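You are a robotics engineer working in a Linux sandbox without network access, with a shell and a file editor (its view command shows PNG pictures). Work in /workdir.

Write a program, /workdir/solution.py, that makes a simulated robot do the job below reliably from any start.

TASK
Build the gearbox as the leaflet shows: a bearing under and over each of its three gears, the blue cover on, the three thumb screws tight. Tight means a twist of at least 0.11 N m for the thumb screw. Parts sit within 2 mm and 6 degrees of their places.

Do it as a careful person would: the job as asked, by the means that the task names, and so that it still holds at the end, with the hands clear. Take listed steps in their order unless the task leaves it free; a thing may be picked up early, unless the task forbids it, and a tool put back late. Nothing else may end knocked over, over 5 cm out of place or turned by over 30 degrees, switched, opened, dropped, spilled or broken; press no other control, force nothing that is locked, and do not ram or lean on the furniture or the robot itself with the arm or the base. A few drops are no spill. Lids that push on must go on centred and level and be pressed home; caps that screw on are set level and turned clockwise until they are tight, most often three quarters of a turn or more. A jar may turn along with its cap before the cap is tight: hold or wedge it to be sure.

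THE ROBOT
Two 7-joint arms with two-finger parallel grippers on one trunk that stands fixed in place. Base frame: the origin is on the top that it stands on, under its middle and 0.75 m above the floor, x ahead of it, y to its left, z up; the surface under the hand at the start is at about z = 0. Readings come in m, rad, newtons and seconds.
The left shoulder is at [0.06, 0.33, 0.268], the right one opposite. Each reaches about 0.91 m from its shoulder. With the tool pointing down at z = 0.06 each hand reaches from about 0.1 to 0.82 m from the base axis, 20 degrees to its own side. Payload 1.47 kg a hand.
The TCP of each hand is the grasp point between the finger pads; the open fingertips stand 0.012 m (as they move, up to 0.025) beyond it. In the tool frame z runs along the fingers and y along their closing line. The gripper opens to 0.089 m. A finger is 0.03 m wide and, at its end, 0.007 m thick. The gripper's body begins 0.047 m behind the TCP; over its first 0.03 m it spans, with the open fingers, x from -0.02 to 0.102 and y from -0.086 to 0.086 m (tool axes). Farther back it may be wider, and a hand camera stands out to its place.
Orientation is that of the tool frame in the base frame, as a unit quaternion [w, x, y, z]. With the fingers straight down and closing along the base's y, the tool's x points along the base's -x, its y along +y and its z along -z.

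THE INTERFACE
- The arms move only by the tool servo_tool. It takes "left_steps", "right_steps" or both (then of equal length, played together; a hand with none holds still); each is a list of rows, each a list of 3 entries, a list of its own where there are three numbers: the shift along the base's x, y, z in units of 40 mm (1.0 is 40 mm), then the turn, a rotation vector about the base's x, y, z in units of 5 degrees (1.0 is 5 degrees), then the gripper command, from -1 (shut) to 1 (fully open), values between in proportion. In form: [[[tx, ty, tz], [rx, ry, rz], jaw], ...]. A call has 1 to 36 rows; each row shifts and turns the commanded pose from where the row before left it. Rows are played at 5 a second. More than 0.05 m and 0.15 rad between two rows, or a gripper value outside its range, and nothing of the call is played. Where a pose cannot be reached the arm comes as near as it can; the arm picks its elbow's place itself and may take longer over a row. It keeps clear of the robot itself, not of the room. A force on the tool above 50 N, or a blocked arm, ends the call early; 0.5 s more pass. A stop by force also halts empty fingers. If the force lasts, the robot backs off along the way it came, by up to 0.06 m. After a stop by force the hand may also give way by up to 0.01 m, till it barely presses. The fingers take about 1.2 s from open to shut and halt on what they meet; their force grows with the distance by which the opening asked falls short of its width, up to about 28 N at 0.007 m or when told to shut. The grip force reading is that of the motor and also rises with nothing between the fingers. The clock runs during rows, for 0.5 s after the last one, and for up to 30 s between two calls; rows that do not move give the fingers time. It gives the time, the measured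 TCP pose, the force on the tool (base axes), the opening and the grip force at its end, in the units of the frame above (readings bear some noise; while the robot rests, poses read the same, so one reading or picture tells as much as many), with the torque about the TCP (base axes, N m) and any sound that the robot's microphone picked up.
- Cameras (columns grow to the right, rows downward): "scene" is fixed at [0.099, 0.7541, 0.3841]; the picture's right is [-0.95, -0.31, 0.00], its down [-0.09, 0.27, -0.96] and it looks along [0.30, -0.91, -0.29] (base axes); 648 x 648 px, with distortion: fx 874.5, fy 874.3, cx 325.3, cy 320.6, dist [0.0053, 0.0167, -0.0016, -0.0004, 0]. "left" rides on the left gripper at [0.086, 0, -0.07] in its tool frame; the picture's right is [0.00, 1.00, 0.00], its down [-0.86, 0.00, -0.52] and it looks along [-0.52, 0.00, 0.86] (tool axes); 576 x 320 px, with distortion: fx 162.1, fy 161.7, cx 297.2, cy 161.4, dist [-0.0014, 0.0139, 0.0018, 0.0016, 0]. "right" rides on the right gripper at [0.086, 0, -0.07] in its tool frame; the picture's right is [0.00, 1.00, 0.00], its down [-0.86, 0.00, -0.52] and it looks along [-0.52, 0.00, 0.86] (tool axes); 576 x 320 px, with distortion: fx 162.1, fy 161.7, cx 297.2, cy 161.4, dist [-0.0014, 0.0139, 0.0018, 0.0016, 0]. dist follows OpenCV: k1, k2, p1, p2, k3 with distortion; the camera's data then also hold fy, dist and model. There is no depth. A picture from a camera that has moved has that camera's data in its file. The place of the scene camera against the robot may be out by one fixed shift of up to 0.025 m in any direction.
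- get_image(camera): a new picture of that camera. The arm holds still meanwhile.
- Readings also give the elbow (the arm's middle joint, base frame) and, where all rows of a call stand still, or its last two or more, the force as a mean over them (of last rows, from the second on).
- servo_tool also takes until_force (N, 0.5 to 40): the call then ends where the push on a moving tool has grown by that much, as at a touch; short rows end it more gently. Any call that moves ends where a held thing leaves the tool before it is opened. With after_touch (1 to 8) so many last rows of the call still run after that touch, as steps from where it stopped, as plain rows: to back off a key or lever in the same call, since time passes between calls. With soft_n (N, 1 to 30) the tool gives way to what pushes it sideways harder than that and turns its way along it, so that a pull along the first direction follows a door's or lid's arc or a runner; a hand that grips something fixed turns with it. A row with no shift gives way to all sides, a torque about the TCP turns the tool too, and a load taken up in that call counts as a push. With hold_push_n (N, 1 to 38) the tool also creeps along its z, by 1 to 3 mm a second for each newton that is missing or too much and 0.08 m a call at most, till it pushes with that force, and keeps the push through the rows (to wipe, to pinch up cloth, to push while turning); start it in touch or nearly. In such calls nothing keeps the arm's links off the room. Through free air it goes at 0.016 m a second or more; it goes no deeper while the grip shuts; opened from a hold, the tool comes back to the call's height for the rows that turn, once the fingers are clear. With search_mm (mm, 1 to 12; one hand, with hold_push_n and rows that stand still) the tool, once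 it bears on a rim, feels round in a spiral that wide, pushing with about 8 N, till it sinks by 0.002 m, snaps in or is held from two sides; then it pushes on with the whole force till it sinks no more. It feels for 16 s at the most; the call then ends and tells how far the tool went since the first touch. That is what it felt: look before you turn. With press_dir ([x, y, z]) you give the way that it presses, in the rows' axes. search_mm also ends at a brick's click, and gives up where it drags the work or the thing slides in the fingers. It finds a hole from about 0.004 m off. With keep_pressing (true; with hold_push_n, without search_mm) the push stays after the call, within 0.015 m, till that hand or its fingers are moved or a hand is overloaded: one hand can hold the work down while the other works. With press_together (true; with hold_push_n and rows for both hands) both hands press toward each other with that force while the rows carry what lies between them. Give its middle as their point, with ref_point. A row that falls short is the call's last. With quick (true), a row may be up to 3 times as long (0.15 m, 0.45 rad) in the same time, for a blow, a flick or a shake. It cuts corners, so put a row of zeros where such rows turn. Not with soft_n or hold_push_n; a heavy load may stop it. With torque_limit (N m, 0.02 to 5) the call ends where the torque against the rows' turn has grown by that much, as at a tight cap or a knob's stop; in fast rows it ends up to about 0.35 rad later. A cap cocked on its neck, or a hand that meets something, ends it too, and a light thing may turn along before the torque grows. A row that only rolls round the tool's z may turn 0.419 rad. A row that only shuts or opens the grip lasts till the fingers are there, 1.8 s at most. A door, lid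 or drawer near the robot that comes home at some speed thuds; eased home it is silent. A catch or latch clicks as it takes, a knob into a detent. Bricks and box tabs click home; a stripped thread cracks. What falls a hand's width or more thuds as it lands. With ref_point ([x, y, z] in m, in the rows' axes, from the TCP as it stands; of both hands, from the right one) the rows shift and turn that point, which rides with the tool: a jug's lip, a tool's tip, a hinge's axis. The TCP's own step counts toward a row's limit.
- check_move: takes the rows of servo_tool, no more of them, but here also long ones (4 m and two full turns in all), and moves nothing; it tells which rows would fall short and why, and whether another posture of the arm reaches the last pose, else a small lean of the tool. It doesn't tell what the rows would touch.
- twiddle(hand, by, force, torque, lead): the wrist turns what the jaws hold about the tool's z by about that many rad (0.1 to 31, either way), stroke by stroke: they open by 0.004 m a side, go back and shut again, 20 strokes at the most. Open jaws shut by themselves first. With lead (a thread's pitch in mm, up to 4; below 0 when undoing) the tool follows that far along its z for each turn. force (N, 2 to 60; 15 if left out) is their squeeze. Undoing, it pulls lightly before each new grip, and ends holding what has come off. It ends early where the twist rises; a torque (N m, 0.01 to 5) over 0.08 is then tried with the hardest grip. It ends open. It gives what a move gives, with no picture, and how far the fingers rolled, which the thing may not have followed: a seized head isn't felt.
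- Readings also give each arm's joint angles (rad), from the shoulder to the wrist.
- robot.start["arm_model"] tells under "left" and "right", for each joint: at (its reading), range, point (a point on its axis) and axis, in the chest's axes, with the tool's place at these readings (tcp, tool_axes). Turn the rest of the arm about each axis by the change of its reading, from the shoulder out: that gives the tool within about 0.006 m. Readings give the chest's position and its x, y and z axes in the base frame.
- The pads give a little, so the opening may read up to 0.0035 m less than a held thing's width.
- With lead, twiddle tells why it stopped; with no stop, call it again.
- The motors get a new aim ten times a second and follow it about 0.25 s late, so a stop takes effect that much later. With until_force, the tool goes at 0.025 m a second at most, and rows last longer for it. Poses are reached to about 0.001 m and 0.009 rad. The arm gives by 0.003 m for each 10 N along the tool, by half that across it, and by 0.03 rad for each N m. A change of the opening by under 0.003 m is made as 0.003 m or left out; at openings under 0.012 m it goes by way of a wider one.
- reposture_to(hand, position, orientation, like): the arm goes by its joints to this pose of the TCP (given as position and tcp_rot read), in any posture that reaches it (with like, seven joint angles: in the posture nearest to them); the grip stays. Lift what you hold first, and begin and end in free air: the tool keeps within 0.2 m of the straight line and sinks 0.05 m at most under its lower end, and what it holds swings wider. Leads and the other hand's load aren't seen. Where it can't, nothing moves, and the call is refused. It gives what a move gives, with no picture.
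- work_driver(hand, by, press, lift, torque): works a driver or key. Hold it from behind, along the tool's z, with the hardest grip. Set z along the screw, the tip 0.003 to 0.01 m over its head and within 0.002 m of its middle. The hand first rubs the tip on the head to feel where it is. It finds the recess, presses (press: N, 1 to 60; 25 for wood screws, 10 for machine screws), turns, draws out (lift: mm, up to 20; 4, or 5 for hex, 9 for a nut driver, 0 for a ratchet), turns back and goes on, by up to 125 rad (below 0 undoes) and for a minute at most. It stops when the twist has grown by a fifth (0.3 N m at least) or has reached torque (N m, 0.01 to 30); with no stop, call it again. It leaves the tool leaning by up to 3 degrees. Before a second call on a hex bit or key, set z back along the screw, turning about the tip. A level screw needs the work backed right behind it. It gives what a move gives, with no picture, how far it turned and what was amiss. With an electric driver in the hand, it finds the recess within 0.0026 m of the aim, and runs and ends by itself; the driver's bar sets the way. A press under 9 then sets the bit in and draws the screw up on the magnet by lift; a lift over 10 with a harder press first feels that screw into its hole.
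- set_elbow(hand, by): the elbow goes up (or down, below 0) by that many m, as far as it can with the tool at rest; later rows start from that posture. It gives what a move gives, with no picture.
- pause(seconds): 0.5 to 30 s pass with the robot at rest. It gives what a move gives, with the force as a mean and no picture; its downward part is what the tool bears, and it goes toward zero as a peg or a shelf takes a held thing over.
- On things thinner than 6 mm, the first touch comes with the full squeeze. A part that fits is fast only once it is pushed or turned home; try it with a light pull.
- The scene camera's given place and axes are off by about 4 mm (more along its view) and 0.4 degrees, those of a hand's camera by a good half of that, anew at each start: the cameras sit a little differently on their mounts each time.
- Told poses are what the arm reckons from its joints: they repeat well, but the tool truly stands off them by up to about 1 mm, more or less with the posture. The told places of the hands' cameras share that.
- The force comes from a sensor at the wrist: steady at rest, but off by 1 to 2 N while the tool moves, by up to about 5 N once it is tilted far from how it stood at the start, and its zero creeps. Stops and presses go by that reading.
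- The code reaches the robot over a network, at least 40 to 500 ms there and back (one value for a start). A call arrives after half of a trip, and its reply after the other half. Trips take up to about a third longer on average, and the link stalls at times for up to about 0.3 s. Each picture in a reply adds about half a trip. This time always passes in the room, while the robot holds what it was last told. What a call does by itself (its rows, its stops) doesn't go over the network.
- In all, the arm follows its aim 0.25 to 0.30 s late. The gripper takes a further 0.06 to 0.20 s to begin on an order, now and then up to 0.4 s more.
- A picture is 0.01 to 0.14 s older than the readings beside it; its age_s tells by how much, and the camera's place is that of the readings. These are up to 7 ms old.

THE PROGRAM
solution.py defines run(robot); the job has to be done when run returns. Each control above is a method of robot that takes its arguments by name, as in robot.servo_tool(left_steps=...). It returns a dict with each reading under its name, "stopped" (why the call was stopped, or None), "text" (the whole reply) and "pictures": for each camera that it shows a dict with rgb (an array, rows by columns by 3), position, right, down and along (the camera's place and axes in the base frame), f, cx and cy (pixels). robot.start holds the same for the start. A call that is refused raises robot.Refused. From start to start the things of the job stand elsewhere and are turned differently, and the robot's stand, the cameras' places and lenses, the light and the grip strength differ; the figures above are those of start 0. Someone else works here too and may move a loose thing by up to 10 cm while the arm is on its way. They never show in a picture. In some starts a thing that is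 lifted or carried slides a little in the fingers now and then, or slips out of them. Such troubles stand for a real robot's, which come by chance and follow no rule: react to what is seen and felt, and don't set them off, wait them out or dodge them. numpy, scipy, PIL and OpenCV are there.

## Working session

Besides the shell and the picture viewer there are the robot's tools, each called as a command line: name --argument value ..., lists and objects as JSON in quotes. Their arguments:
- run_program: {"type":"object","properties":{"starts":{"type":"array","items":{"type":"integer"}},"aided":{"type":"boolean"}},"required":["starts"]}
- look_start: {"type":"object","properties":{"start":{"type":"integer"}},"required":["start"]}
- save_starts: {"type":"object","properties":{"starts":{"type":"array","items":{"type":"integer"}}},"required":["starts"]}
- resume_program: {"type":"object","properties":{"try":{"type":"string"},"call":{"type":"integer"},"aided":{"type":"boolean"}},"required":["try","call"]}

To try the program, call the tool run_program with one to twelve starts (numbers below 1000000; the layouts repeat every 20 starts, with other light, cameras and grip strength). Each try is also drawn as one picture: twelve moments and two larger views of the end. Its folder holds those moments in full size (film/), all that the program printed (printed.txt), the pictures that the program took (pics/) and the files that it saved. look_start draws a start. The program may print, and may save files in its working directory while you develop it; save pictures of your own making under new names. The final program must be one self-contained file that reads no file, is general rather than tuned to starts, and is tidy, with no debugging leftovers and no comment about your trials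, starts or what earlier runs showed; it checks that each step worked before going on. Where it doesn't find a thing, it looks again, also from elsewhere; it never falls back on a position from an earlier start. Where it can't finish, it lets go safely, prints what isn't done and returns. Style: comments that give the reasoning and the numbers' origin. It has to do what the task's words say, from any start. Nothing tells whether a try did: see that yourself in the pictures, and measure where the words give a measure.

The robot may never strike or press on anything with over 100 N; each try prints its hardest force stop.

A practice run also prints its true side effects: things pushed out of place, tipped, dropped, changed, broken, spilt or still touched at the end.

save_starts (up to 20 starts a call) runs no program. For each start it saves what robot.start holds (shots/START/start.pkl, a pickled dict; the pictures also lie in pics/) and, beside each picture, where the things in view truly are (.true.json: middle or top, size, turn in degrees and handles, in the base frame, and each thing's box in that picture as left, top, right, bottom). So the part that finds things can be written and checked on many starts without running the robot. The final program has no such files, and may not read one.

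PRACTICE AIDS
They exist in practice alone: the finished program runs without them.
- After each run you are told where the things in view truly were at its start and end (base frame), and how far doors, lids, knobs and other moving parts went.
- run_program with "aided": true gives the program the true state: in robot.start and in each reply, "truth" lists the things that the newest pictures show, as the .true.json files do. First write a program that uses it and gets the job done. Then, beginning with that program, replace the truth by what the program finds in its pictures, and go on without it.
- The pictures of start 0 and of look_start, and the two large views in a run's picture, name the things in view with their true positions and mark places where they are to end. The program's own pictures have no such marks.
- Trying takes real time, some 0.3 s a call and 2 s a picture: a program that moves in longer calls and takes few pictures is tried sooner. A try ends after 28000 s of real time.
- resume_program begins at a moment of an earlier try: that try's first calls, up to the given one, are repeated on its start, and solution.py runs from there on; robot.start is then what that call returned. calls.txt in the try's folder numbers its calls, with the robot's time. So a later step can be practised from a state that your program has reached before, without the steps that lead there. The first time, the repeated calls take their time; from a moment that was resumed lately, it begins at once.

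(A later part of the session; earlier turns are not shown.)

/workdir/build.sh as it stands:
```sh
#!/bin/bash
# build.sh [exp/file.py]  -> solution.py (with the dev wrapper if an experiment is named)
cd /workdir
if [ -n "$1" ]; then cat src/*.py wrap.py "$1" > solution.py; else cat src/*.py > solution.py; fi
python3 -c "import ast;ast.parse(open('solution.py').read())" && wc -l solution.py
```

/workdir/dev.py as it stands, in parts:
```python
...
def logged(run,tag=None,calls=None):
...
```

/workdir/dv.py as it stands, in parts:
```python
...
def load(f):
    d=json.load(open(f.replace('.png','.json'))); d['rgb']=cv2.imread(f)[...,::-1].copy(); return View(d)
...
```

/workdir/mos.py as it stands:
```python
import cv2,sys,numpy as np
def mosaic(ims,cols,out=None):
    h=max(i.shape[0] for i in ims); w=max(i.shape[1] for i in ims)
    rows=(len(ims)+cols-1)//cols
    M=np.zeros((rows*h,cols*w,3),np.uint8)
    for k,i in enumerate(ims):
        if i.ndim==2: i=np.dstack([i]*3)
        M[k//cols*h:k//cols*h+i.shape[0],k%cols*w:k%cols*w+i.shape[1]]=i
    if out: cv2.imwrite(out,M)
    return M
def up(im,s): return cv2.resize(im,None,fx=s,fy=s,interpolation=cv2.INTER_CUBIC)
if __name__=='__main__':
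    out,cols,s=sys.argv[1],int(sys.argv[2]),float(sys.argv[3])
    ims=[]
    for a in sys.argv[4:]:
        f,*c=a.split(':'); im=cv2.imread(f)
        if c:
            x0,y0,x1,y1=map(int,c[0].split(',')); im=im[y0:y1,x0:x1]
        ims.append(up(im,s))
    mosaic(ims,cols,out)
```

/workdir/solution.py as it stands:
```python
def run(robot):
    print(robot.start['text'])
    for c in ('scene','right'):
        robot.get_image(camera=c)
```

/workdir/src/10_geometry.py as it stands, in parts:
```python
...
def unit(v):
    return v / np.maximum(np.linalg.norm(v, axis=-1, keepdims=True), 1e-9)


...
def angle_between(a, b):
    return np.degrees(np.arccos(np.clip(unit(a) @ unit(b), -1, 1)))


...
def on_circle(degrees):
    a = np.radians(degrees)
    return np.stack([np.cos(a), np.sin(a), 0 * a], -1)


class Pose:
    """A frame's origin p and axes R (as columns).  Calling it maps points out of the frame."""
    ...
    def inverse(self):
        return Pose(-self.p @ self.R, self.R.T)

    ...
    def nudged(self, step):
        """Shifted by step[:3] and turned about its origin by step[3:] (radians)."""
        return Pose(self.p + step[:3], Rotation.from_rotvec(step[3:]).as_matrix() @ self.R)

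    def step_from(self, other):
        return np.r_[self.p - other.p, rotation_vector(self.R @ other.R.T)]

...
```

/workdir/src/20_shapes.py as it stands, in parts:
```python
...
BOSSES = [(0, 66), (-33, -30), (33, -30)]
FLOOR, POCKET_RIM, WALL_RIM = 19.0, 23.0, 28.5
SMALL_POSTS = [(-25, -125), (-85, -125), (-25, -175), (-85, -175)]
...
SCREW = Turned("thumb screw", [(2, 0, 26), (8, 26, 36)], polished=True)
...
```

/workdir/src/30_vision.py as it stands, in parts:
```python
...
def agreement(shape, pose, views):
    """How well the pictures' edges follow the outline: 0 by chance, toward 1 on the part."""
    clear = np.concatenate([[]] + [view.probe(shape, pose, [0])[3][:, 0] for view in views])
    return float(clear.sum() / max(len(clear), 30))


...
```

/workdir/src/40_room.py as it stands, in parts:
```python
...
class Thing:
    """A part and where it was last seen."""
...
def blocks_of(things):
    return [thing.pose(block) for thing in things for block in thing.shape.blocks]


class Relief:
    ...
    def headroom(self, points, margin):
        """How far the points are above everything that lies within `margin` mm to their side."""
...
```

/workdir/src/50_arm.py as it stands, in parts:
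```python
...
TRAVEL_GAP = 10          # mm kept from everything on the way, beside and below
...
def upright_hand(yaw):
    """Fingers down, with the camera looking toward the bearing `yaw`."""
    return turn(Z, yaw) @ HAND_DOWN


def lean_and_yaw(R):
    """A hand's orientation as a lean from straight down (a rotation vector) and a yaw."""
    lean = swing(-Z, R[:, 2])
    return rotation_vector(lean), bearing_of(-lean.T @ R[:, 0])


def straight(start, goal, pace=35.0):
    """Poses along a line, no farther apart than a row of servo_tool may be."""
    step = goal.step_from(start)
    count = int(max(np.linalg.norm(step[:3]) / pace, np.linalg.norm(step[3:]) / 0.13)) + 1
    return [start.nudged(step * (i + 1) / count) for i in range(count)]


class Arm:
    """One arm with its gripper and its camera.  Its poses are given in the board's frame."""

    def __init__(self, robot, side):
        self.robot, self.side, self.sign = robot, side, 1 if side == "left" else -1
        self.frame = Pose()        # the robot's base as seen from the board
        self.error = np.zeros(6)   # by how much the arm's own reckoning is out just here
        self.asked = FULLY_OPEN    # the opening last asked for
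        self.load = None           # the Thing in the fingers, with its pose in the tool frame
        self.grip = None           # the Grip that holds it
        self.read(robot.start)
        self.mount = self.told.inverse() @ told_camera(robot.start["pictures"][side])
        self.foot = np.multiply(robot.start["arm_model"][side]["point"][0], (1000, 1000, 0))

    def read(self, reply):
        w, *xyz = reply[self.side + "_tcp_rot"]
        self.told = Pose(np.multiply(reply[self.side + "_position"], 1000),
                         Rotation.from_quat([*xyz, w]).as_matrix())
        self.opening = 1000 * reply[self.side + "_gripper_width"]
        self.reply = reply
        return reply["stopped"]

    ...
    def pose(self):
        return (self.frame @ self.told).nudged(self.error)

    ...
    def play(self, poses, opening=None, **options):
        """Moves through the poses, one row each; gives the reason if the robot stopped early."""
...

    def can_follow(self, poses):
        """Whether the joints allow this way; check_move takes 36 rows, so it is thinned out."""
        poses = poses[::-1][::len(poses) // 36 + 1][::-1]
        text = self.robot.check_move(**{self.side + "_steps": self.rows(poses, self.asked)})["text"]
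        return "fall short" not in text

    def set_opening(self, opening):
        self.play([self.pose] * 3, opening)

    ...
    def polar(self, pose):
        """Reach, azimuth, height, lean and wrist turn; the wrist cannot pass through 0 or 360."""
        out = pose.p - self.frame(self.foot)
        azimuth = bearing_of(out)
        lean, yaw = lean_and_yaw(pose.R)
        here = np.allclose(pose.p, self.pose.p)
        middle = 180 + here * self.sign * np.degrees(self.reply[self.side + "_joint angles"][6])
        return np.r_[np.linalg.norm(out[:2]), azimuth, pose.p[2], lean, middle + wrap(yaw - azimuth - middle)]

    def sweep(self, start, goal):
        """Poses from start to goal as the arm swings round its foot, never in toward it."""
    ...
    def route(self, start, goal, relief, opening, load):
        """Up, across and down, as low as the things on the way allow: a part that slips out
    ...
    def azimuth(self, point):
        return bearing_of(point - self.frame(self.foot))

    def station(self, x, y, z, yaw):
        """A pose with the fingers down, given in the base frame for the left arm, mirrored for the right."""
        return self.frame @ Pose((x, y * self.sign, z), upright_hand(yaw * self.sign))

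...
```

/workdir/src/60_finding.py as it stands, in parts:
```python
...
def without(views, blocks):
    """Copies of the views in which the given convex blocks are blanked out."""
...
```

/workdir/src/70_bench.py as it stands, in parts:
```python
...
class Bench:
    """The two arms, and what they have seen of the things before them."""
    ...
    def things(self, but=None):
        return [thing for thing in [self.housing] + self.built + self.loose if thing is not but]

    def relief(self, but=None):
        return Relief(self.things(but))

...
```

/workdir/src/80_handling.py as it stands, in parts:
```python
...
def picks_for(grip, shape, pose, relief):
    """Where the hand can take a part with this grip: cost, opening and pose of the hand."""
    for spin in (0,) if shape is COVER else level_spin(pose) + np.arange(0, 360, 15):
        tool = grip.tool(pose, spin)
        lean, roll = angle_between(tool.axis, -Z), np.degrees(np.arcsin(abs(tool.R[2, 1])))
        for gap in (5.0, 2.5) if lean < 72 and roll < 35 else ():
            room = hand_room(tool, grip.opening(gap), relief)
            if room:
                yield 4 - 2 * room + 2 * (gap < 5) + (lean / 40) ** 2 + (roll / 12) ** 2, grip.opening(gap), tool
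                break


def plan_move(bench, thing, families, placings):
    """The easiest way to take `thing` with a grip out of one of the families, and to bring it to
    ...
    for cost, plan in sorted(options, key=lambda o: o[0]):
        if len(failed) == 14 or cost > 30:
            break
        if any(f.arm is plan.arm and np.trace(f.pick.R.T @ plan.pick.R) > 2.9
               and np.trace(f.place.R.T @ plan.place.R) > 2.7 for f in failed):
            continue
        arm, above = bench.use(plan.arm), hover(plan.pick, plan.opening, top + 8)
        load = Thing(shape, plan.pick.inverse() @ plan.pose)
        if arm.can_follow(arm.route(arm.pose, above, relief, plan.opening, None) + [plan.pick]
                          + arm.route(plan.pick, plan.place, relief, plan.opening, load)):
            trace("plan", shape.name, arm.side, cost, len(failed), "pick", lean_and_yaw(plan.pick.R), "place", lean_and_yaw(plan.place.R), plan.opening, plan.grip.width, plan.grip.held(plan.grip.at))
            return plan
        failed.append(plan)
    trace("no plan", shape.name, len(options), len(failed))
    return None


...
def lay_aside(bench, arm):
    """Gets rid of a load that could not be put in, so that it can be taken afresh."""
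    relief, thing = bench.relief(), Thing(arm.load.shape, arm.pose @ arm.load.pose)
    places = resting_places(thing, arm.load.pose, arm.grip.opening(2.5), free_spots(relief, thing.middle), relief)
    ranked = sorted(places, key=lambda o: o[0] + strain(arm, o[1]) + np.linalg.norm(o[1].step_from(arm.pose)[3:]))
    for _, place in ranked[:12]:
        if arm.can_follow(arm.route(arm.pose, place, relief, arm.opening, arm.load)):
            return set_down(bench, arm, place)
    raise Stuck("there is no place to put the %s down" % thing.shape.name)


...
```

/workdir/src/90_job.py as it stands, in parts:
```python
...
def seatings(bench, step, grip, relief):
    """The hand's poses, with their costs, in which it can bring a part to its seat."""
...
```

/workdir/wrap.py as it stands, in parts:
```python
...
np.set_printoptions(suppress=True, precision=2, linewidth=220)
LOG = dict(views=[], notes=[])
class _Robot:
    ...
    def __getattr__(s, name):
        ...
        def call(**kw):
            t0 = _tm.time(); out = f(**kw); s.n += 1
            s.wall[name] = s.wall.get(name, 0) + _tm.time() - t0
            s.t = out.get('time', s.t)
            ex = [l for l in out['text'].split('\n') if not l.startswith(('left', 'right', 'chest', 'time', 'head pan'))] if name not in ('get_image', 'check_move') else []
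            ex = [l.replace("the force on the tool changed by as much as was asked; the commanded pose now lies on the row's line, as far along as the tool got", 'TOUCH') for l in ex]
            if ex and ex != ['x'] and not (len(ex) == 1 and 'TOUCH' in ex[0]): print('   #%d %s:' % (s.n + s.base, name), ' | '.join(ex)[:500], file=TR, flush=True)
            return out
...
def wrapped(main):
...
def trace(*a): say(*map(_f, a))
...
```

View /workdir/view/a.png

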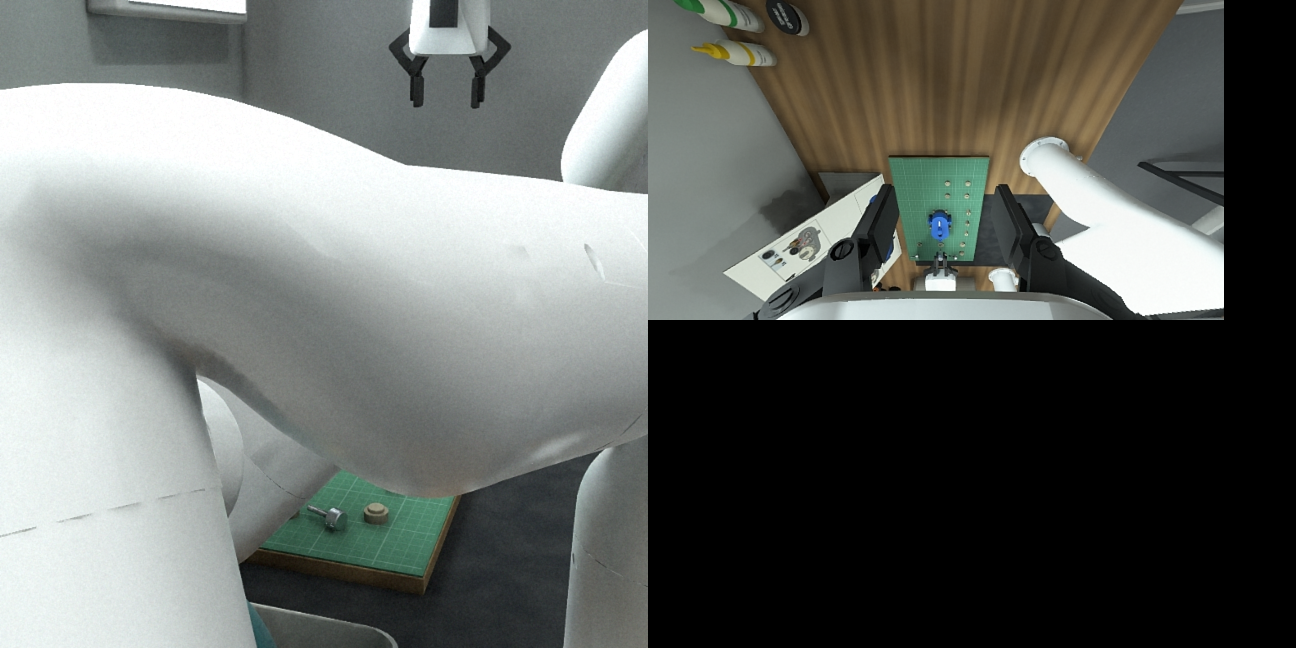

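```bash
cd /workdir && python3 - <<'E'
s=open('wrap.py').read()
s=s.replace("            s.t = out.get('time', s.t)\n","            s.t = out.get('time', s.t)\n            if name != 'get_image': LOG['calls'].append(dict(n=s.n + s.base, name=name, kw=kw, text=out['text'] if name == 'check_move' else None, out={k: v for k, v in out.items() if k not in ('pictures', 'truth', 'text')}))\n")
s=s.replace("LOG = dict(views=[], notes=[])","LOG = dict(views=[], notes=[], calls=[])")
s=s.replace("'head pan'))","'head pan', 'stops so far'))")
open('wrap.py','w').write(s)
E
cat > exp/ik.py <<'E'
def main(robot):
    b=Bench(robot); rng=np.random.default_rng(int(robot.start['left_position'][0]*1e4))
    a,o=b.arms[::-1]
    o.play(o.sweep(o.pose,o.station(*PARKED))[1:],NARROW)
    for i in range(16):
        p=np.array([rng.uniform(220,420),rng.uniform(-120,250),rng.uniform(200,230)])
        lean=on_circle(rng.uniform(0,360))*np.radians(rng.choice([0,30,45,45,60])) if i%2 else np.zeros(3)
        if lean[1]>0.3: lean[1]*=-1
        g=Pose(p,Rotation.from_rotvec(lean).as_matrix()@upright_hand(a.azimuth(p)+rng.uniform(70,290)))
        path=a.sweep(a.pose,g)[1:]+[g]
        ok=a.can_follow(path)
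        if ok:
            for k in range(0,len(path),6): a.play(path[k:k+6])
        trace(i,ok,p,lean_and_yaw(g.R),np.array(a.reply['left_joint angles']),np.array(a.reply['left_elbow'])*1e3)
        if ok and i%4==3:
            a.read(robot.set_elbow(hand='left',by=0.3))
            trace('   up',np.array(a.reply['left_joint angles']),np.array(a.reply['left_elbow'])*1e3,a.pose.step_from(g)[:3])
run=wrapped(main)
E
./build.sh exp/ik.py
```

```text
1597 solution.py
```

run_program --starts '[0,2]'

```text
start 0: the program ran to its end; ended at 100 s after 70 calls; force stops 0; side effects: none; picture: runs/014_start0/film.png
truly, at the start (base frame, m): large bearing middle [0.265, 0.055, 0.028], turned -90.0 degrees; large bearing middle [0.265, 0.115, 0.028], turned -90.0 degrees; small bearing middle [0.265, -0.2, 0.028], turned -90.0 degrees; small bearing middle [0.265, -0.25, 0.028], turned -90.0 degrees; small bearing middle [0.325, -0.2, 0.028], turned -90.0 degrees; small bearing middle [0.325, -0.25, 0.028], turned -90.0 degrees; differential gear middle [0.188, -0.126, 0.018], turned 156.0 degrees; idler shaft middle [0.446, 0.173, 0.028], turned 145.0 degrees; idler gear middle [0.176, 0.089, 0.005], turned -77.0 degrees; top shaft middle [0.258, 0.207, 0.022], turned -151.0 degrees; gearbox cover middle [0.423, -0.217, 0.032], turned -5.0 degrees; thumb screw middle [0.302, 0.134, 0.024], turned -113.0 degrees; thumb screw middle [0.461, 0.137, 0.024], turned -77.0 degrees; thumb screw middle [0.465, 0.049, 0.024], turned 23.0 degrees; lower gearbox half middle [0.35, -0.069, 0.023], turned -90.0 degrees; gearbox leaflet middle [0.617, -0.064, 0.133], turned -90.0 degrees
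truly, at the end (base frame, m): large bearing middle [0.265, 0.055, 0.028], turned -90.0 degrees; large bearing middle [0.265, 0.115, 0.028], turned -90.0 degrees; small bearing middle [0.265, -0.2, 0.028], turned -90.0 degrees; small bearing middle [0.265, -0.25, 0.028], turned -90.0 degrees; small bearing middle [0.325, -0.2, 0.028], turned -90.0 degrees; small bearing middle [0.325, -0.25, 0.028], turned -90.0 degrees; differential gear middle [0.188, -0.126, 0.018], turned 156.0 degrees; idler shaft middle [0.446, 0.173, 0.028], turned 145.0 degrees; idler gear middle [0.176, 0.089, 0.005], turned -77.0 degrees; top shaft middle [0.258, 0.207, 0.022], turned -151.0 degrees; gearbox cover middle [0.423, -0.217, 0.032], turned -5.0 degrees; thumb screw middle [0.302, 0.134, 0.024], turned -113.0 degrees; thumb screw middle [0.461, 0.137, 0.024], turned -77.0 degrees; thumb screw middle [0.465, 0.049, 0.024], turned 23.0 degrees; lower gearbox half middle [0.35, -0.069, 0.023], turned -90.0 degrees; gearbox parts board middle [0.35, -0.075, 0.015], turned -90.0 degrees
calls 70 sim 99.4 wall 53 cpu 1 {'servo_tool': 48, 'check_move': 2, 'set_elbow': 2}

start 2: the program ran to its end; ended at 78 s after 57 calls; force stops 0; side effects: none; picture: runs/014_start2/film.png
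truly, at the start (base frame, m): large bearing middle [0.265, 0.055, 0.028], turned -90.0 degrees; large bearing middle [0.265, 0.115, 0.028], turned -90.0 degrees; small bearing middle [0.265, -0.2, 0.028], turned -90.0 degrees; small bearing middle [0.265, -0.25, 0.028], turned -90.0 degrees; small bearing middle [0.325, -0.2, 0.028], turned -90.0 degrees; small bearing middle [0.325, -0.25, 0.028], turned -90.0 degrees; differential gear middle [0.368, 0.216, 0.017], turned -138.0 degrees; idler shaft middle [0.421, -0.142, 0.028], turned 6.0 degrees; idler gear middle [0.309, 0.085, 0.021], turned 113.0 degrees; top shaft middle [0.266, 0.183, 0.038], turned -118.0 degrees; gearbox cover middle [0.42, -0.29, 0.032], turned 57.0 degrees; thumb screw middle [0.276, -0.106, 0.024], turned -151.0 degrees; thumb screw middle [0.283, -0.164, 0.024], turned 154.0 degrees; thumb screw middle [0.221, -0.135, 0.024], turned 125.0 degrees; lower gearbox half middle [0.35, -0.069, 0.023], turned -90.0 degrees; gearbox leaflet middle [0.631, -0.035, 0.133], turned -90.0 degrees
truly, at the end (base frame, m): large bearing middle [0.265, 0.055, 0.028], turned -90.0 degrees; large bearing middle [0.265, 0.115, 0.028], turned -90.0 degrees; small bearing middle [0.265, -0.2, 0.028], turned -90.0 degrees; small bearing middle [0.265, -0.25, 0.028], turned -90.0 degrees; small bearing middle [0.325, -0.2, 0.028], turned -90.0 degrees; small bearing middle [0.325, -0.25, 0.028], turned -90.0 degrees; differential gear middle [0.368, 0.216, 0.017], turned -138.0 degrees; idler shaft middle [0.421, -0.142, 0.028], turned 6.0 degrees; idler gear middle [0.309, 0.085, 0.021], turned 113.0 degrees; top shaft middle [0.266, 0.183, 0.038], turned -118.0 degrees; gearbox cover middle [0.42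, -0.29, 0.032], turned 57.0 degrees; thumb screw middle [0.276, -0.106, 0.024], turned -151.0 degrees; thumb screw middle [0.283, -0.164, 0.024], turned 154.0 degrees; thumb screw middle [0.221, -0.135, 0.024], turned 125.0 degrees; lower gearbox half middle [0.35, -0.069, 0.023], turned -90.0 degrees; gearbox parts board middle [0.35, -0.075, 0.015], turned -90.0 degrees
calls 57 sim 77.8 wall 41 cpu 1 {'servo_tool': 36, 'check_move': 2, 'set_elbow': 2}
```

```bash
cd /workdir && cut -c1-220 runs/014_start0/trace.txt runs/014_start2/trace.txt
```

```text
#5 t12 0 True [297.3  111.2  229.44] [0. 0.]/60 [ 0.9  -0.52 -0.13  2.51 -0.07  1.14 -1.28] [  3.  412.1 547.9]
#9 t18 1 True [256.84  10.37 216.04] [0. 0.]/162 [ 0.67 -0.32  0.33  2.39  0.12  1.06  0.6 ] [ 13.9 344.9 562.1]
#12 t21 2 True [294.15  10.94 209.67] [0. 0.]/102 [ 0.75 -0.23  0.18  2.33  0.05  1.03 -0.46] [ 41.9 334.  565. ]
#17 t28 3 True [375.09 -66.46 215.79] [-21. -21.]/-136 [ 0.41 -0.15  0.5   2.44  0.01  0.33  1.68] [ 50.2 307.  564.7]
#18 t29    up [ 0.41 -0.15  0.5   2.44  0.01  0.33  1.68] [ 50.2 307.  564.7] [0.01 0.16 1.41]
#24 t38 4 True [408.02 158.36 204.64] [0. 0.]/52 [ 0.69 -0.26 -0.22  2.37 -0.07  1.02 -1.72] [ 49.  354.8 564. ]
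#30 t47 5 True [296.42 165.14 202.01] [0. 0.]/-110 [ 0.19 -0.67  0.37  2.66  0.26  1.13  1.6 ] [-84.9 338.  528.1]
#34 t52 6 True [260.61  -0.08 206.67] [0. 0.]/166 [ 0.53 -0.29  0.46  2.37  0.15  1.03  0.66] [ 15.  328.9 562.1]
#37 t56 7 True [336.43 243.95 205.44] [0. 0.]/93 [ 0.53 -0.63 -0.2   2.65 -0.13  1.11 -1.09] [-47.9 404.9 535.1]
#38 t57    up [ 0.53 -0.63 -0.2   2.65 -0.13  1.11 -1.09] [-47.9 404.9 535.1] [-0.33 -0.75 -0.34]
#43 t64 8 True [369.41  18.12 226.82] [0. 0.]/-123 [ 0.32 -0.12  0.46  2.16  0.06  1.08  1.74] [ 65.2 304.1 564.9]
#46 t68 9 True [361.25 121.91 224.78] [45. -2.]/-160 [ 0.41  0.13  0.55  1.99 -0.53  1.7   1.44] [125.9 272.  551.9]
#50 t73 10 True [247.11 221.62 216.74] [0. 0.]/96 [ 0.67 -0.96 -0.11  2.79 -0.1   1.31 -0.84] [-102.   464.9  477.9]
#53 t77 11 True [353.68  16.34 206.85] [  2. -30.]/119 [ 0.39 -0.31  0.58  2.5  -0.46  0.68  0.24] [  4.  321.9 559.9]
#54 t78    up [ 0.39 -0.31  0.58  2.5  -0.46  0.68  0.24] [  4.  321.9 559.9] [ 0.02 -0.54  0.45]
#57 t82 12 True [229.    92.53 201.13] [0. 0.]/-170 [ 0.48 -0.66  0.42  2.65  0.28  1.13  0.86] [-76. 377. 528.]
#61 t87 13 True [314.88 -51.81 227.2 ] [-58. -15.]/99 [ 2.18 -0.8  -1.14  2.83  0.6  -0.44 -1.33] [210.8 461.1 488. ]
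#64 t91 14 True [290.76 215.47 206.41] [0. 0.]/103 [ 0.57 -0.76 -0.1   2.73 -0.07  1.17 -0.81] [-76.  424.1 516.2]
#69 t98 15 True [267.73 218.94 217.54] [0. 0.]/-102 [-0.08 -0.98  0.46  2.74  0.39  1.35  1.46] [-153.8  289.1  470.8]
#70 t99    up [ 0.14 -0.91  0.28  2.75  0.23  1.29  1.61] [-140.   343.9  488. ] [-0.13  0.06 -0.14]
#6 t15 0 True [228.6  140.86 229.42] [0. 0.]/124 [ 0.86 -0.8  -0.02  2.69 -0.01  1.25 -0.13] [-50.9 462.1 511. ]
#9 t18 1 True [260.37  38.31 217.72] [-28.  10.]/93 [ 1.2  -0.6  -0.44  2.69  0.32  0.8  -0.92] [ 35.  454.9 537. ]
#11 t20 2 True [294.55 -25.02 222.87] [0. 0.]/76 [ 1.22 -0.15 -0.22  2.21 -0.04  1.06 -0.8 ] [ 73.  327.  565.1]
#15 t25 3 True [361.95  12.84 229.24] [ 12. -27.]/153 [ 1.05 -0.14 -0.    2.26 -0.61  1.06  0.9 ] [ 65.  321.1 565.9]
#16 t26    up [ 1.05 -0.14 -0.    2.27 -0.61  1.06  0.9 ] [ 65.  321.1 565.9] [ 0.15 -0.64  0.36]
#18 t28 4 True [ 288.74 -104.62  201.92] [0. 0.]/172 [ 1.06  0.1   0.03  2.   -0.01  1.04  0.96] [ 97.9 259.2 555. ]
#21 t33 5 True [400.31 -25.94 201.31] [ 43. -41.]/135 [ 1.28  0.42 -0.08  1.81 -0.87  1.55  0.72] [112.1 172.  515. ]
#24 t37 6 True [393.28 237.75 216.3 ] [0. 0.]/110 [ 0.96 -0.51 -0.62  2.46 -0.31  1.12 -0.69] [ 24.1 432.9 545.1]
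#27 t42 7 True [347.73 -38.77 229.18] [ 27. -36.]/124 [ 1.17  0.15  0.09  1.97 -0.76  1.4   0.56] [ 94.1 239.  548.9]
#28 t43    up [ 1.17  0.15  0.09  1.97 -0.76  1.4   0.56] [ 94.1 239.  548.9] [-0.43  0.17  0.32]
#31 t46 8 True [312.2   72.96 221.74] [0. 0.]/157 [ 1.06 -0.37 -0.25  2.42 -0.1   1.09  0.48] [ 43.1 386.8 560.1]
#36 t54 9 True [302.23  92.69 212.62] [0. 0.]/30 [ 1.43 -0.52 -0.58  2.49 -0.31  1.11 -1.56] [ 73.  441.  544.2]
#39 t57 10 True [286.34   5.82 210.19] [0. 0.]/72 [ 1.4  -0.26 -0.42  2.34 -0.11  1.03 -0.83] [ 75.9 360.8 564.1]
#42 t60 11 True [248.15  39.49 207.37] [ 14. -58.]/92 [ 1.36 -0.23  0.22  2.58 -0.99  1.33  0.57] [ 45.1 343.1 565. ]
#43 t61    up [ 1.36 -0.23  0.22  2.58 -0.99  1.33  0.57] [ 45.1 343.1 565. ] [ 0.35 -0.39  0.03]
#47 t67 12 True [229.45  27.05 214.04] [0. 0.]/157 [ 1.29 -0.41 -0.21  2.48 -0.1   1.07  0.74] [ 51.  400.  556.9]
#50 t70 13 True [318.15 135.25 211.51] [ 14. -27.]/118 [ 1.21 -0.58 -0.22  2.67 -0.72  1.12  0.29] [ 28.1 445.  540.9]
#53 t73 14 True [390.53 240.46 215.01] [0. 0.]/175 [ 0.97 -0.53 -0.63  2.48 -0.34  1.12  0.48] [ 22.  439.9 541.9]
#56 t77 15 True [251.85 211.4  206.27] [0. 0.]/-131 [ 0.76 -0.93 -0.17  2.8  -0.14  1.26  1.56] [-82. 476. 486.]
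#57 t78    up [ 0.76 -0.93 -0.17  2.8  -0.14  1.26  1.55] [-81.1 474.9 486. ] [-0.35 -0.5   0.63]
```

```bash
cd /workdir && cat > /tmp/ik.py <<'E'
exec(open('/workdir/dev.py').read())
class Chain:
    def __init__(s,start,side):
        m=start['arm_model'][side]; ch=np.array(start['chest position'])*1e3
        s.at=np.array(m['at']); s.P=np.array(m['point'])*1e3+ch; s.A=unit(np.array(m['axis'])); s.range=np.array(m['range'])
        s.tool=Pose(np.array(m['tcp'])*1e3+ch,Rotation.from_matrix(np.array(m['tool_axes']).T).as_matrix())
    def fk(s,q):
        T=Pose(); P=[];A=[]
        for p,a,R in zip(s.P,s.A,Rotation.from_rotvec(s.A*(q-s.at)[:,None]).as_matrix()):
            P.append(T(p));A.append(T.R@a); T=T@Pose(p-R@p,R)
        return np.array(P),np.array(A),T@s.tool
    def jac(s,q):
        P,A,T=s.fk(q); return np.vstack([np.cross(A,T.p-P).T,A.T]),T
    def ik(s,q,goal,W,pull=0,rest=None):
        for _ in range(4):
            J,T=s.jac(q); e=goal.step_from(T)
            q=q+W*(J.T@np.linalg.solve((J*W)@J.T+1e-6*np.eye(6),e))
        return q
def pose_of(o,side):
    w,*x=o[side+'_tcp_rot']; return Pose(np.array(o[side+'_position'])*1e3,Rotation.from_quat([*x,w]).as_matrix())
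if __name__=='__main__':
  rows=[]
  for s in (0,2):
    st=pickle.load(open(f'shots/{s}/start.pkl','rb')); C=Chain(st,'left'); prev=st
    for c in pickle.load(open(f'runs/014_start{s}/log.pkl','rb'))['calls']:
        if c['name']=='check_move': continue
        if 'left_steps' in c['kw']:
            q=np.array(prev['left_joint angles']); p=C.fk(q)[2]; q0=q
            for sh,sp,_ in c['kw']['left_steps']:
                p=p.nudged(np.r_[np.array(sh)*40,np.radians(np.array(sp)*5)]); q=C.ik(q,p,np.ones(7))
            q1=np.array(c['out']['left_joint angles']); J,_=C.jac(q1); n=np.linalg.svd(J)[2][-1]; n*=np.sign(n[2])
            print(c['n'],len(c['kw']['left_steps']),q1,'null err %.2f'%(n@(q1-q)),'rest %.2f'%np.linalg.norm(q1-q-n*(n@(q1-q))),'to start %.2f'%(n@(C.at-q1)),'j3 %.2f'%q1[2],'fk',np.linalg.norm(C.fk(q1)[2].p-pose_of(c['out'],'left').p).round(1))
        prev=c['out']
E
python3 /tmp/ik.py | cut -c1-140 | awk 'NR%2==0'
```

```text
5 4 [ 0.9  -0.52 -0.13  2.51 -0.07  1.14 -1.28] null err 0.01 rest 0.01 to start -0.03 j3 -0.13 fk 0.5
8 6 [ 0.69 -0.34  0.27  2.4   0.1   1.07  0.33] null err 0.01 rest 0.01 to start -0.18 j3 0.27 fk 0.4
11 6 [ 0.72 -0.26  0.23  2.35  0.07  1.04 -0.1 ] null err 0.01 rest 0.00 to start -0.34 j3 0.23 fk 0.7
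14 6 [ 0.66 -0.23  0.27  2.37  0.05  0.82  0.25] null err 0.01 rest 0.01 to start -0.35 j3 0.27 fk 0.3
16 6 [ 0.4  -0.15  0.52  2.44 -0.02  0.3   1.72] null err 0.01 rest 0.02 to start -0.14 j3 0.52 fk 0.9
20 6 [ 0.58 -0.19  0.21  2.43  0.07  0.51  0.75] null err -0.09 rest 0.01 to start -0.21 j3 0.21 fk 1.1
22 6 [ 0.66 -0.24 -0.1   2.39  0.01  0.86 -0.93] null err 0.01 rest 0.01 to start -0.31 j3 -0.10 fk 0.9
24 1 [ 0.69 -0.26 -0.22  2.37 -0.07  1.02 -1.72] null err 0.00 rest 0.00 to start -0.34 j3 -0.22 fk 0.8
27 6 [ 0.53 -0.4  -0.01  2.51 -0.    1.03 -0.23] null err -0.05 rest 0.01 to start -0.17 j3 -0.01 fk 0.4
29 6 [ 0.28 -0.58  0.28  2.62  0.17  1.09  1.17] null err 0.01 rest 0.01 to start 0.13 j3 0.28 fk 0.7
32 6 [ 0.37 -0.46  0.41  2.52  0.2   1.07  1.13] null err 0.01 rest 0.01 to start -0.06 j3 0.41 fk 0.3
34 1 [ 0.53 -0.29  0.46  2.37  0.15  1.03  0.66] null err -0.00 rest 0.01 to start -0.39 j3 0.46 fk 0.1
37 6 [ 0.53 -0.63 -0.2   2.65 -0.13  1.11 -1.09] null err -0.04 rest 0.01 to start -0.08 j3 -0.20 fk 0.3
41 6 [ 0.36 -0.3   0.23  2.37  0.07  1.07  0.53] null err 0.01 rest 0.00 to start -0.42 j3 0.23 fk 0.6
43 3 [ 0.32 -0.12  0.46  2.16  0.06  1.08  1.74] null err 0.00 rest 0.01 to start -0.83 j3 0.46 fk 0.5
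46 4 [ 0.41  0.13  0.55  1.99 -0.53  1.7   1.44] null err -0.00 rest 0.01 to start -1.52 j3 0.55 fk 0.3
49 6 [ 0.55 -0.68  0.11  2.64 -0.1   1.29 -0.35] null err -0.01 rest 0.01 to start 0.02 j3 0.11 fk 0.3
52 6 [ 0.54 -0.48  0.34  2.62 -0.23  0.75 -0.15] null err 0.01 rest 0.01 to start -0.07 j3 0.34 fk 0.3
56 6 [ 0.5  -0.52  0.48  2.6   0.04  0.88  0.53] null err -0.00 rest 0.01 to start 0.05 j3 0.48 fk 0.5
59 6 [ 0.73 -0.64  0.17  2.77  0.45  0.67  0.1 ] null err 0.00 rest 0.01 to start 0.21 j3 0.17 fk 0.2
61 4 [ 2.18 -0.8  -1.14  2.83  0.6  -0.44 -1.33] null err -0.10 rest 0.01 to start -0.26 j3 -1.14 fk 0.4
64 4 [ 0.57 -0.76 -0.1   2.73 -0.07  1.17 -0.81] null err 0.00 rest 0.00 to start 0.06 j3 -0.10 fk 0.4
67 6 [ 0.22 -0.84  0.22  2.75  0.17  1.23  0.44] null err 0.00 rest 0.00 to start 0.13 j3 0.22 fk 0.4
69 5 [-0.08 -0.98  0.46  2.74  0.39  1.35  1.46] null err -0.00 rest 0.00 to start 0.29 j3 0.46 fk 0.4
5 6 [ 0.97 -0.64 -0.23  2.53 -0.15  1.23 -0.79] null err -0.00 rest 0.01 to start 0.03 j3 -0.23 fk 0.8
8 6 [ 1.2  -0.6  -0.45  2.68  0.32  0.8  -0.92] null err 0.03 rest 0.01 to start 0.16 j3 -0.45 fk 0.8
11 6 [ 1.22 -0.15 -0.22  2.21 -0.04  1.06 -0.8 ] null err 0.02 rest 0.01 to start -0.34 j3 -0.22 fk 0.5
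14 6 [ 1.04 -0.15 -0.01  2.28 -0.61  1.04  0.89] null err 0.03 rest 0.01 to start -0.45 j3 -0.01 fk 0.7
18 6 [ 1.06  0.1   0.03  2.   -0.01  1.04  0.96] null err 0.03 rest 0.01 to start -0.97 j3 0.03 fk 0.7
21 5 [ 1.28  0.42 -0.08  1.81 -0.87  1.55  0.72] null err 0.01 rest 0.01 to start -1.12 j3 -0.08 fk 0.7
24 4 [ 0.96 -0.51 -0.62  2.46 -0.31  1.12 -0.69] null err -0.06 rest 0.01 to start 0.27 j3 -0.62 fk 0.8
27 5 [ 1.17  0.15  0.09  1.97 -0.76  1.4   0.56] null err 0.01 rest 0.01 to start -1.00 j3 0.09 fk 0.5
31 3 [ 1.06 -0.37 -0.25  2.42 -0.1   1.09  0.48] null err 0.01 rest 0.01 to start 0.11 j3 -0.25 fk 0.2
34 6 [ 1.29 -0.45 -0.46  2.47 -0.22  1.09 -0.9 ] null err -0.02 rest 0.01 to start 0.22 j3 -0.46 fk 0.3
36 1 [ 1.43 -0.52 -0.58  2.49 -0.31  1.11 -1.56] null err -0.00 rest 0.00 to start 0.28 j3 -0.58 fk 1.0
39 1 [ 1.4  -0.26 -0.42  2.34 -0.11  1.03 -0.83] null err 0.00 rest 0.01 to start 0.05 j3 -0.42 fk 0.4
42 4 [ 1.36 -0.23  0.22  2.58 -0.99  1.33  0.57] null err 0.01 rest 0.01 to start -0.37 j3 0.22 fk 0.7
46 6 [ 1.29 -0.42 -0.17  2.49 -0.18  1.06  0.73] null err 0.03 rest 0.00 to start 0.38 j3 -0.17 fk 0.1
49 6 [ 1.21 -0.55 -0.2   2.63 -0.62  1.11  0.35] null err -0.01 rest 0.01 to start 0.37 j3 -0.20 fk 0.6
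52 6 [ 1.04 -0.6  -0.51  2.58 -0.5   1.07  0.42] null err -0.00 rest 0.01 to start 0.68 j3 -0.51 fk 0.3
55 6 [ 0.81 -0.81 -0.29  2.73 -0.22  1.2   1.32] null err -0.02 rest 0.00 to start 0.98 j3 -0.29 fk 1.1
```

```bash
cd /workdir && python3 - <<'E'
s=open('src/50_arm.py').read()
s=s.replace('''class Arm:
''','''BALL = np.concatenate([on_circle(np.arange(0, 360, 45)) * np.cos(a) - Z * np.sin(a) for a in (0, 0.5, 1, np.pi / 2)])


class Joints:
    """An arm's chain of joints in the base frame, to foresee where its links will be."""

    def __init__(self, start, side):
        model, chest = start["arm_model"][side], np.multiply(start["chest position"], 1000)
        self.at, self.range = np.array(model["at"]), np.array(model["range"])
        self.points, self.axes = np.multiply(model["point"], 1000) + chest, unit(np.array(model["axis"]))
        self.tool = Pose(np.multiply(model["tcp"], 1000) + chest,
                         Rotation.from_matrix(np.transpose(model["tool_axes"])).as_matrix())

    def posture(self, angles):
        """A point on each joint's axis, the axes, and the tool's pose."""
        link, points, axes = Pose(), [], []
        turns = Rotation.from_rotvec(self.axes * (angles - self.at)[:, None]).as_matrix()
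        for point, axis, R in zip(self.points, self.axes, turns):
            points.append(link(point)), axes.append(link.R @ axis)
            link = link @ Pose(point - R @ point, R)
        return np.array(points), np.array(axes), link @ self.tool

    def toward(self, angles, goal):
        """Like the robot, it reaches a nearby pose with the least motion of the joints."""
        for _ in range(3):
            points, axes, tool = self.posture(angles)
            J = np.vstack([np.cross(axes, tool.p - points).T, axes.T])
            angles = angles + J.T @ np.linalg.solve(J @ J.T + 1e-6 * np.eye(6), goal.step_from(tool))
        return angles

    def underside(self, angles):
        """Points round the elbow, the forearm and the wrist, which are about 120 mm thick."""
        points, axes, _ = self.posture(angles)
        forearm = points[5] + np.outer((0, 70, 140, 210, 280), unit(axes[4] * (axes[4] @ (points[3] - points[5]))))
        return (np.r_[forearm, points[[3, 6]]][:, None] + BALL * np.reshape((85, 75, 65, 65, 65, 85, 60), (-1, 1, 1))).reshape(-1, 3)


class Arm:
''')
s=s.replace('''        self.foot = np.multiply(robot.start["arm_model"][side]["point"][0], (1000, 1000, 0))
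''','''        self.joints = Joints(robot.start, side)
        self.foot = self.joints.points[0] * (1, 1, 0)
''')
s=s.replace('''        self.reply = reply
''','''        self.angles = np.array(reply[self.side + "_joint angles"])
        self.reply = reply
''')
s=s.replace('np.degrees(self.reply[self.side + "_joint angles"][6])','np.degrees(self.angles[6])')
a=s.index('    def can_follow('); b=s.index('    def set_opening(')
s=s[:a]+'''    def foresee(self, poses, relief):
        """Whether the joints allow this way, with the elbow high and the links clear of things."""
        angles, base = self.angles, self.frame.inverse()
        for pose in poses:
            before, angles = angles, self.joints.toward(angles, base @ pose)
            spare = np.minimum(angles - self.joints.range[:, 0], self.joints.range[:, 1] - angles)
            if (np.any((spare < 0.06) & (abs(angles) > abs(before))) or abs(angles - before).max() > 0.45
                    or self.joints.posture(angles)[0][3, 2] < 370
                    or relief.headroom(self.frame(self.joints.underside(angles)), TRAVEL_GAP) < TRAVEL_GAP):
                return False
        return True

    def can_follow(self, poses, relief):
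        """Also asks the robot, which knows its own body; it takes 36 rows, so they are thinned out."""
        rows = self.rows(poses[::-1][::len(poses) // 36 + 1][::-1], self.asked)
        return (self.foresee(poses, relief)
                and "fall short" not in self.robot.check_move(**{self.side + "_steps": rows})["text"])

    def raise_elbow(self):
        """Work with a leaning hand leaves the elbow swung out to one side."""
        if abs(self.joints.posture(self.angles)[1][3, 2]) > 0.4:
            self.read(self.robot.set_elbow(hand=self.side, by=0.2))

'''+s[b:]
open('src/50_arm.py','w').write(s)
s=open('src/80_handling.py').read()
s=s.replace('''        if arm.can_follow(arm.route(arm.pose, above, relief, plan.opening, None) + [plan.pick]
                          + arm.route(plan.pick, plan.place, relief, plan.opening, load)):''','''        if arm.can_follow(arm.route(arm.pose, above, relief, plan.opening, None) + straight(above, plan.pick)
                          + arm.route(plan.pick, plan.place, relief, plan.opening, load), relief):''')
s=s.replace('arm.can_follow(arm.route(arm.pose, place, relief, arm.opening, arm.load))','arm.can_follow(arm.route(arm.pose, place, relief, arm.opening, arm.load), relief)')
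s=s.replace('np.degrees(np.arcsin(abs(tool.R[2, 1])))','abs(angle_between(tool.R[:, 1], Z) - 90)')
open('src/80_handling.py','w').write(s)
E
cat >> dev.py <<'E'
def trace(*a): print(*[round(float(x),2) if isinstance(x,(float,np.floating)) else '%s/%.0f'%(np.degrees(x[0][:2]).round(),x[1]) if isinstance(x,tuple) and len(x)==2 and isinstance(x[0],np.ndarray) else x for x in a])
class FakeRobot:
    def __init__(s,start): s.start=pickle.load(open(f'/workdir/shots/{start%20}/start.pkl','rb'))
    def check_move(s,**k): return dict(text='')
_SH={s.name:s for s in KIT+[LOWER_HALF]}
def _U(t): return t and Thing(_SH[t[0]],Pose(*t[1]),t[2])
def bench_at(run,k):
    c=[n for n in pickle.load(open('/workdir/runs/%s/log.pkl'%run,'rb'))['notes'] if n['k']==k][-1]
    b=Bench(FakeRobot(int(run.split('start')[1]))); b.housing=_U(c['housing']); b.loose=[_U(t) for t in c['loose']]; b.built=[_U(t) for t in c['built']]
    for a,d in zip(b.arms,c['arms']):
        a.frame,a.mount,a.error,a.asked,a.load=Pose(*d['frame']),Pose(*d['mount']),d['error'],d['asked'],_U(d['load']); a.read(d['reply'])
        if a.side==c['busy']: b.busy=a
    b.park=lambda arm:None
    return b
E
cat > /tmp/a.py <<'E'
exec(open('/workdir/dev.py').read())
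b=bench_at('012_start0',11); a=b.arms[1]; R=b.relief()
q=np.array([-1.117, 1.398, 1.061, 2.693, -1.107, -0.045, -0.852]); P,A,T=a.joints.posture(q); print(P,T.p)
U=a.frame(a.joints.underside(q)).reshape(7,-1,3); print([R.headroom(u,10).round() for u in U])
for run in ('012_start0','012_start1','012_start2','012_start3'):
    b=bench_at(run,11)
    for k in (11,12,13):
      for t in [t for t in b.loose if t.shape is SCREW][k-11:k-10]:
        rel=b.relief(t); step=STEPS[k]; t0=time.time()
        print(run,k,t.middle,t.pose.axis,[len(list(picks_for(g,SCREW,t.pose,rel))) for g in SCREW_GRIPS],[len(list(seatings(b,step,g,rel))) for g in SCREW_GRIPS])
        plan_move(b,t,step.families,lambda g:seatings(b,step,g,rel)); print('   %.1f s'%(time.time()-t0))
E
python3 /tmp/a.py
```

```text
[[ 60.   330.   268.1 ]
 [ 60.   330.   268.1 ]
 [186.52 589.44 318.45]
 [229.6  573.32 293.23]
 [290.24 262.7  140.99]
 [290.24 262.7  140.99]
 [347.18 154.41 155.82]] [347.33  13.31 105.51]
[np.float64(-15.0), np.float64(-12.0), np.float64(12.0), np.float64(37.0), np.float64(63.0), np.float64(93.0), np.float64(79.0)]
012_start0 11 [115.78 125.01  23.92] [ 0.37 -0.93  0.  ] [1, 0, 0, 0, 0, 0, 1, 1] [6, 8, 24, 24, 24, 24, 0, 0]
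plan thumb screw right 4.44 1 pick [19.  7.]/112 place [-60. -35.]/120 26.0 16 [10.    0.   20.95]
   0.4 s
012_start0 12 [111.27 212.59  23.93] [-0.98 -0.2   0.  ] [1, 1, 0, 0, 1, 1, 1, 1] [4, 6, 20, 22, 22, 20, 1, 0]
plan thumb screw right 2.81 0 pick [ 12. -59.]/-168 place [-0. 30.]/-180 26.0 16 [-10.     0.    20.95]
   0.3 s
012_start0 13 [-47.32 208.99  23.93] [-0.91  0.42  0.  ] [1, 1, 1, 0, 1, 1, 1, 1] [0, 0, 19, 22, 22, 19, 0, 0]
plan thumb screw right 4.54 0 pick [-19. -41.]/155 place [39. 23.]/120 26.0 16 [-10.     0.    20.95]
   0.3 s
012_start1 11 [-218.84  182.16    8.  ] [ 0.84 -0.54  0.  ] [1, 0, 0, 0, 1, 1, 1, 1] [5, 8, 24, 24, 24, 24, 0, 0]
no plan thumb screw 18 7
   0.5 s
012_start1 12 [106.95 119.25  23.93] [0.45 0.89 0.  ] [0, 0, 0, 0, 0, 0, 0, 0] [4, 6, 19, 22, 22, 19, 1, 0]
no plan thumb screw 0 0
   0.1 s
012_start1 13 [104.11 198.21  23.93] [-0.11 -0.99  0.  ] [1, 1, 0, 0, 1, 1, 1, 1] [0, 0, 18, 22, 22, 18, 0, 0]
plan thumb screw left 2.68 0 pick [45. -5.]/-97 place [-39.  23.]/-120 26.0 16 [-10.     0.    20.95]
   0.3 s
012_start2 11 [-75.72 -30.19  24.  ] [0.71 0.7  0.  ] [0, 0, 0, 0, 0, 0, 0, 0] [6, 7, 24, 24, 24, 24, 0, 0]
no plan thumb screw 0 0
   0.1 s
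012_start2 12 [-67.52 -87.35  23.93] [ 0.99 -0.16  0.  ] [1, 1, 0, 0, 0, 1, 1, 1] [4, 6, 19, 22, 22, 19, 1, 0]
plan thumb screw right 2.92 0 pick [ 5. 30.]/171 place [-16. -58.]/165 26.0 16 [10.    0.   20.95]
   0.3 s
012_start2 13 [-128.93  -59.97   24.  ] [ 0.81 -0.59  0.  ] [0, 0, 0, 0, 0, 0, 0, 0] [0, 0, 18, 22, 22, 18, 0, 0]
no plan thumb screw 0 0
   0.1 s
012_start3 11 [-118.45  190.98   23.94] [-0.32 -0.95  0.  ] [1, 1, 0, 0, 1, 1, 1, 1] [5, 8, 24, 24, 24, 24, 0, 0]
no plan thumb screw 24 8
   0.5 s
012_start3 12 [-103.84  227.59   23.92] [-0.55  0.84  0.  ] [1, 1, 1, 0, 0, 1, 1, 1] [4, 6, 18, 22, 22, 18, 1, 0]
plan thumb screw right 4.11 0 pick [-25. -16.]/-57 place [-15. -58.]/165 26.0 16 [10.    0.   20.95]
   0.3 s
012_start3 13 [ 47.56 168.6   23.93] [ 0.4  -0.91  0.  ] [1, 1, 0, 0, 1, 1, 1, 1] [0, 0, 19, 22, 22, 19, 0, 0]
plan thumb screw right 2.83 0 pick [55. 24.]/-66 place [-29.  -8.]/-75 26.0 16 [-10.     0.    20.95]
   0.3 s
```

```bash
cd /workdir && sed -i 's/FLOOR, POCKET_RIM, WALL_RIM = 19.0, 23.0, 28.5/FLOOR, POCKET_RIM, WALL_RIM = 19.0, 23.0, 29.0/' src/20_shapes.py && cat > /tmp/a.py <<'E'
exec(open('/workdir/dev.py').read())
for run in ('012_start0','012_start1','012_start2','012_start3'):
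    N=[n for n in pickle.load(open(f'runs/{run}/log.pkl','rb'))['notes'] if n['k']=='seated']
    V=logged(run,calls=[c for n in N for c in n['calls']]); built=[]; out=[]
    for i,n in enumerate(N):
        sh=_SH[n['shape']]; t=Thing(sh,Pose(*n['seat'])); r=[]
        if sh is SCREW: t.pose.p[2]=26
        for m in (n,N[max(i-1,0)]):
            vs=[v for v in V if v.call in m['calls']]
            for mask in (0,1):
                w=without(vs,[b for b in blocks_of(built) if b[:,2].max()>t.pose(sh.skin)[:,2].max()-1 and np.linalg.norm((b.mean(0)-t.middle)[:2])>3]) if mask else vs
                q=fit(sh,t.pose,w,1.2,3); r.append(agreement(sh,q,w))
        out.append('%.2f %.2f|%.2f %.2f'%tuple(r)); built.append(t)
    print(run,'  '.join(out[1:]))
E
python3 /tmp/a.py
```

```text
012_start0 0.78 0.79|0.39 0.40  0.75 0.75|0.36 0.36  0.57 0.57|0.43 0.43  0.90 0.90|0.29 0.29  0.67 0.67|0.29 0.29  0.48 0.51|0.26 0.31  0.80 0.80|0.30 0.30  0.56 0.65|0.27 0.26  0.75 0.75|0.22 0.22  0.75 0.77|0.27 0.27  0.39 0.39|0.13 0.13
012_start1 0.80 0.79|0.30 0.29  0.74 0.74|0.32 0.32  0.59 0.59|0.11 0.11  0.88 0.88|0.43 0.43  0.62 0.62|-0.05 -0.05  0.51 0.57|0.12 0.15  0.74 0.74|0.40 0.40  0.49 0.49|0.28 0.30  0.74 0.74|0.34 0.34  0.74 0.75|0.22 0.23  0.43 0.43|0.16 0.16
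012_start2 0.75 0.75|0.30 0.30  0.71 0.71|0.32 0.32  0.53 0.53|0.42 0.42  0.87 0.87|0.30 0.30  0.67 0.67|0.33 0.33  0.40 0.46|0.14 0.19  0.72 0.72|0.31 0.32  0.57 0.65|0.25 0.26  0.69 0.69|0.21 0.21  0.73 0.75|0.23 0.22  0.50 0.50|0.21 0.21
012_start3 0.79 0.80|0.28 0.28  0.74 0.74|0.33 0.33  0.56 0.56|0.41 0.41  0.89 0.89|0.28 0.28  0.67 0.67|0.34 0.34  0.42 0.48|0.13 0.22  0.75 0.75|0.29 0.36  0.58 0.65|0.25 0.25  0.75 0.75|0.21 0.21  0.74 0.76|0.25 0.23  0.49 0.49|0.23 0.23
```

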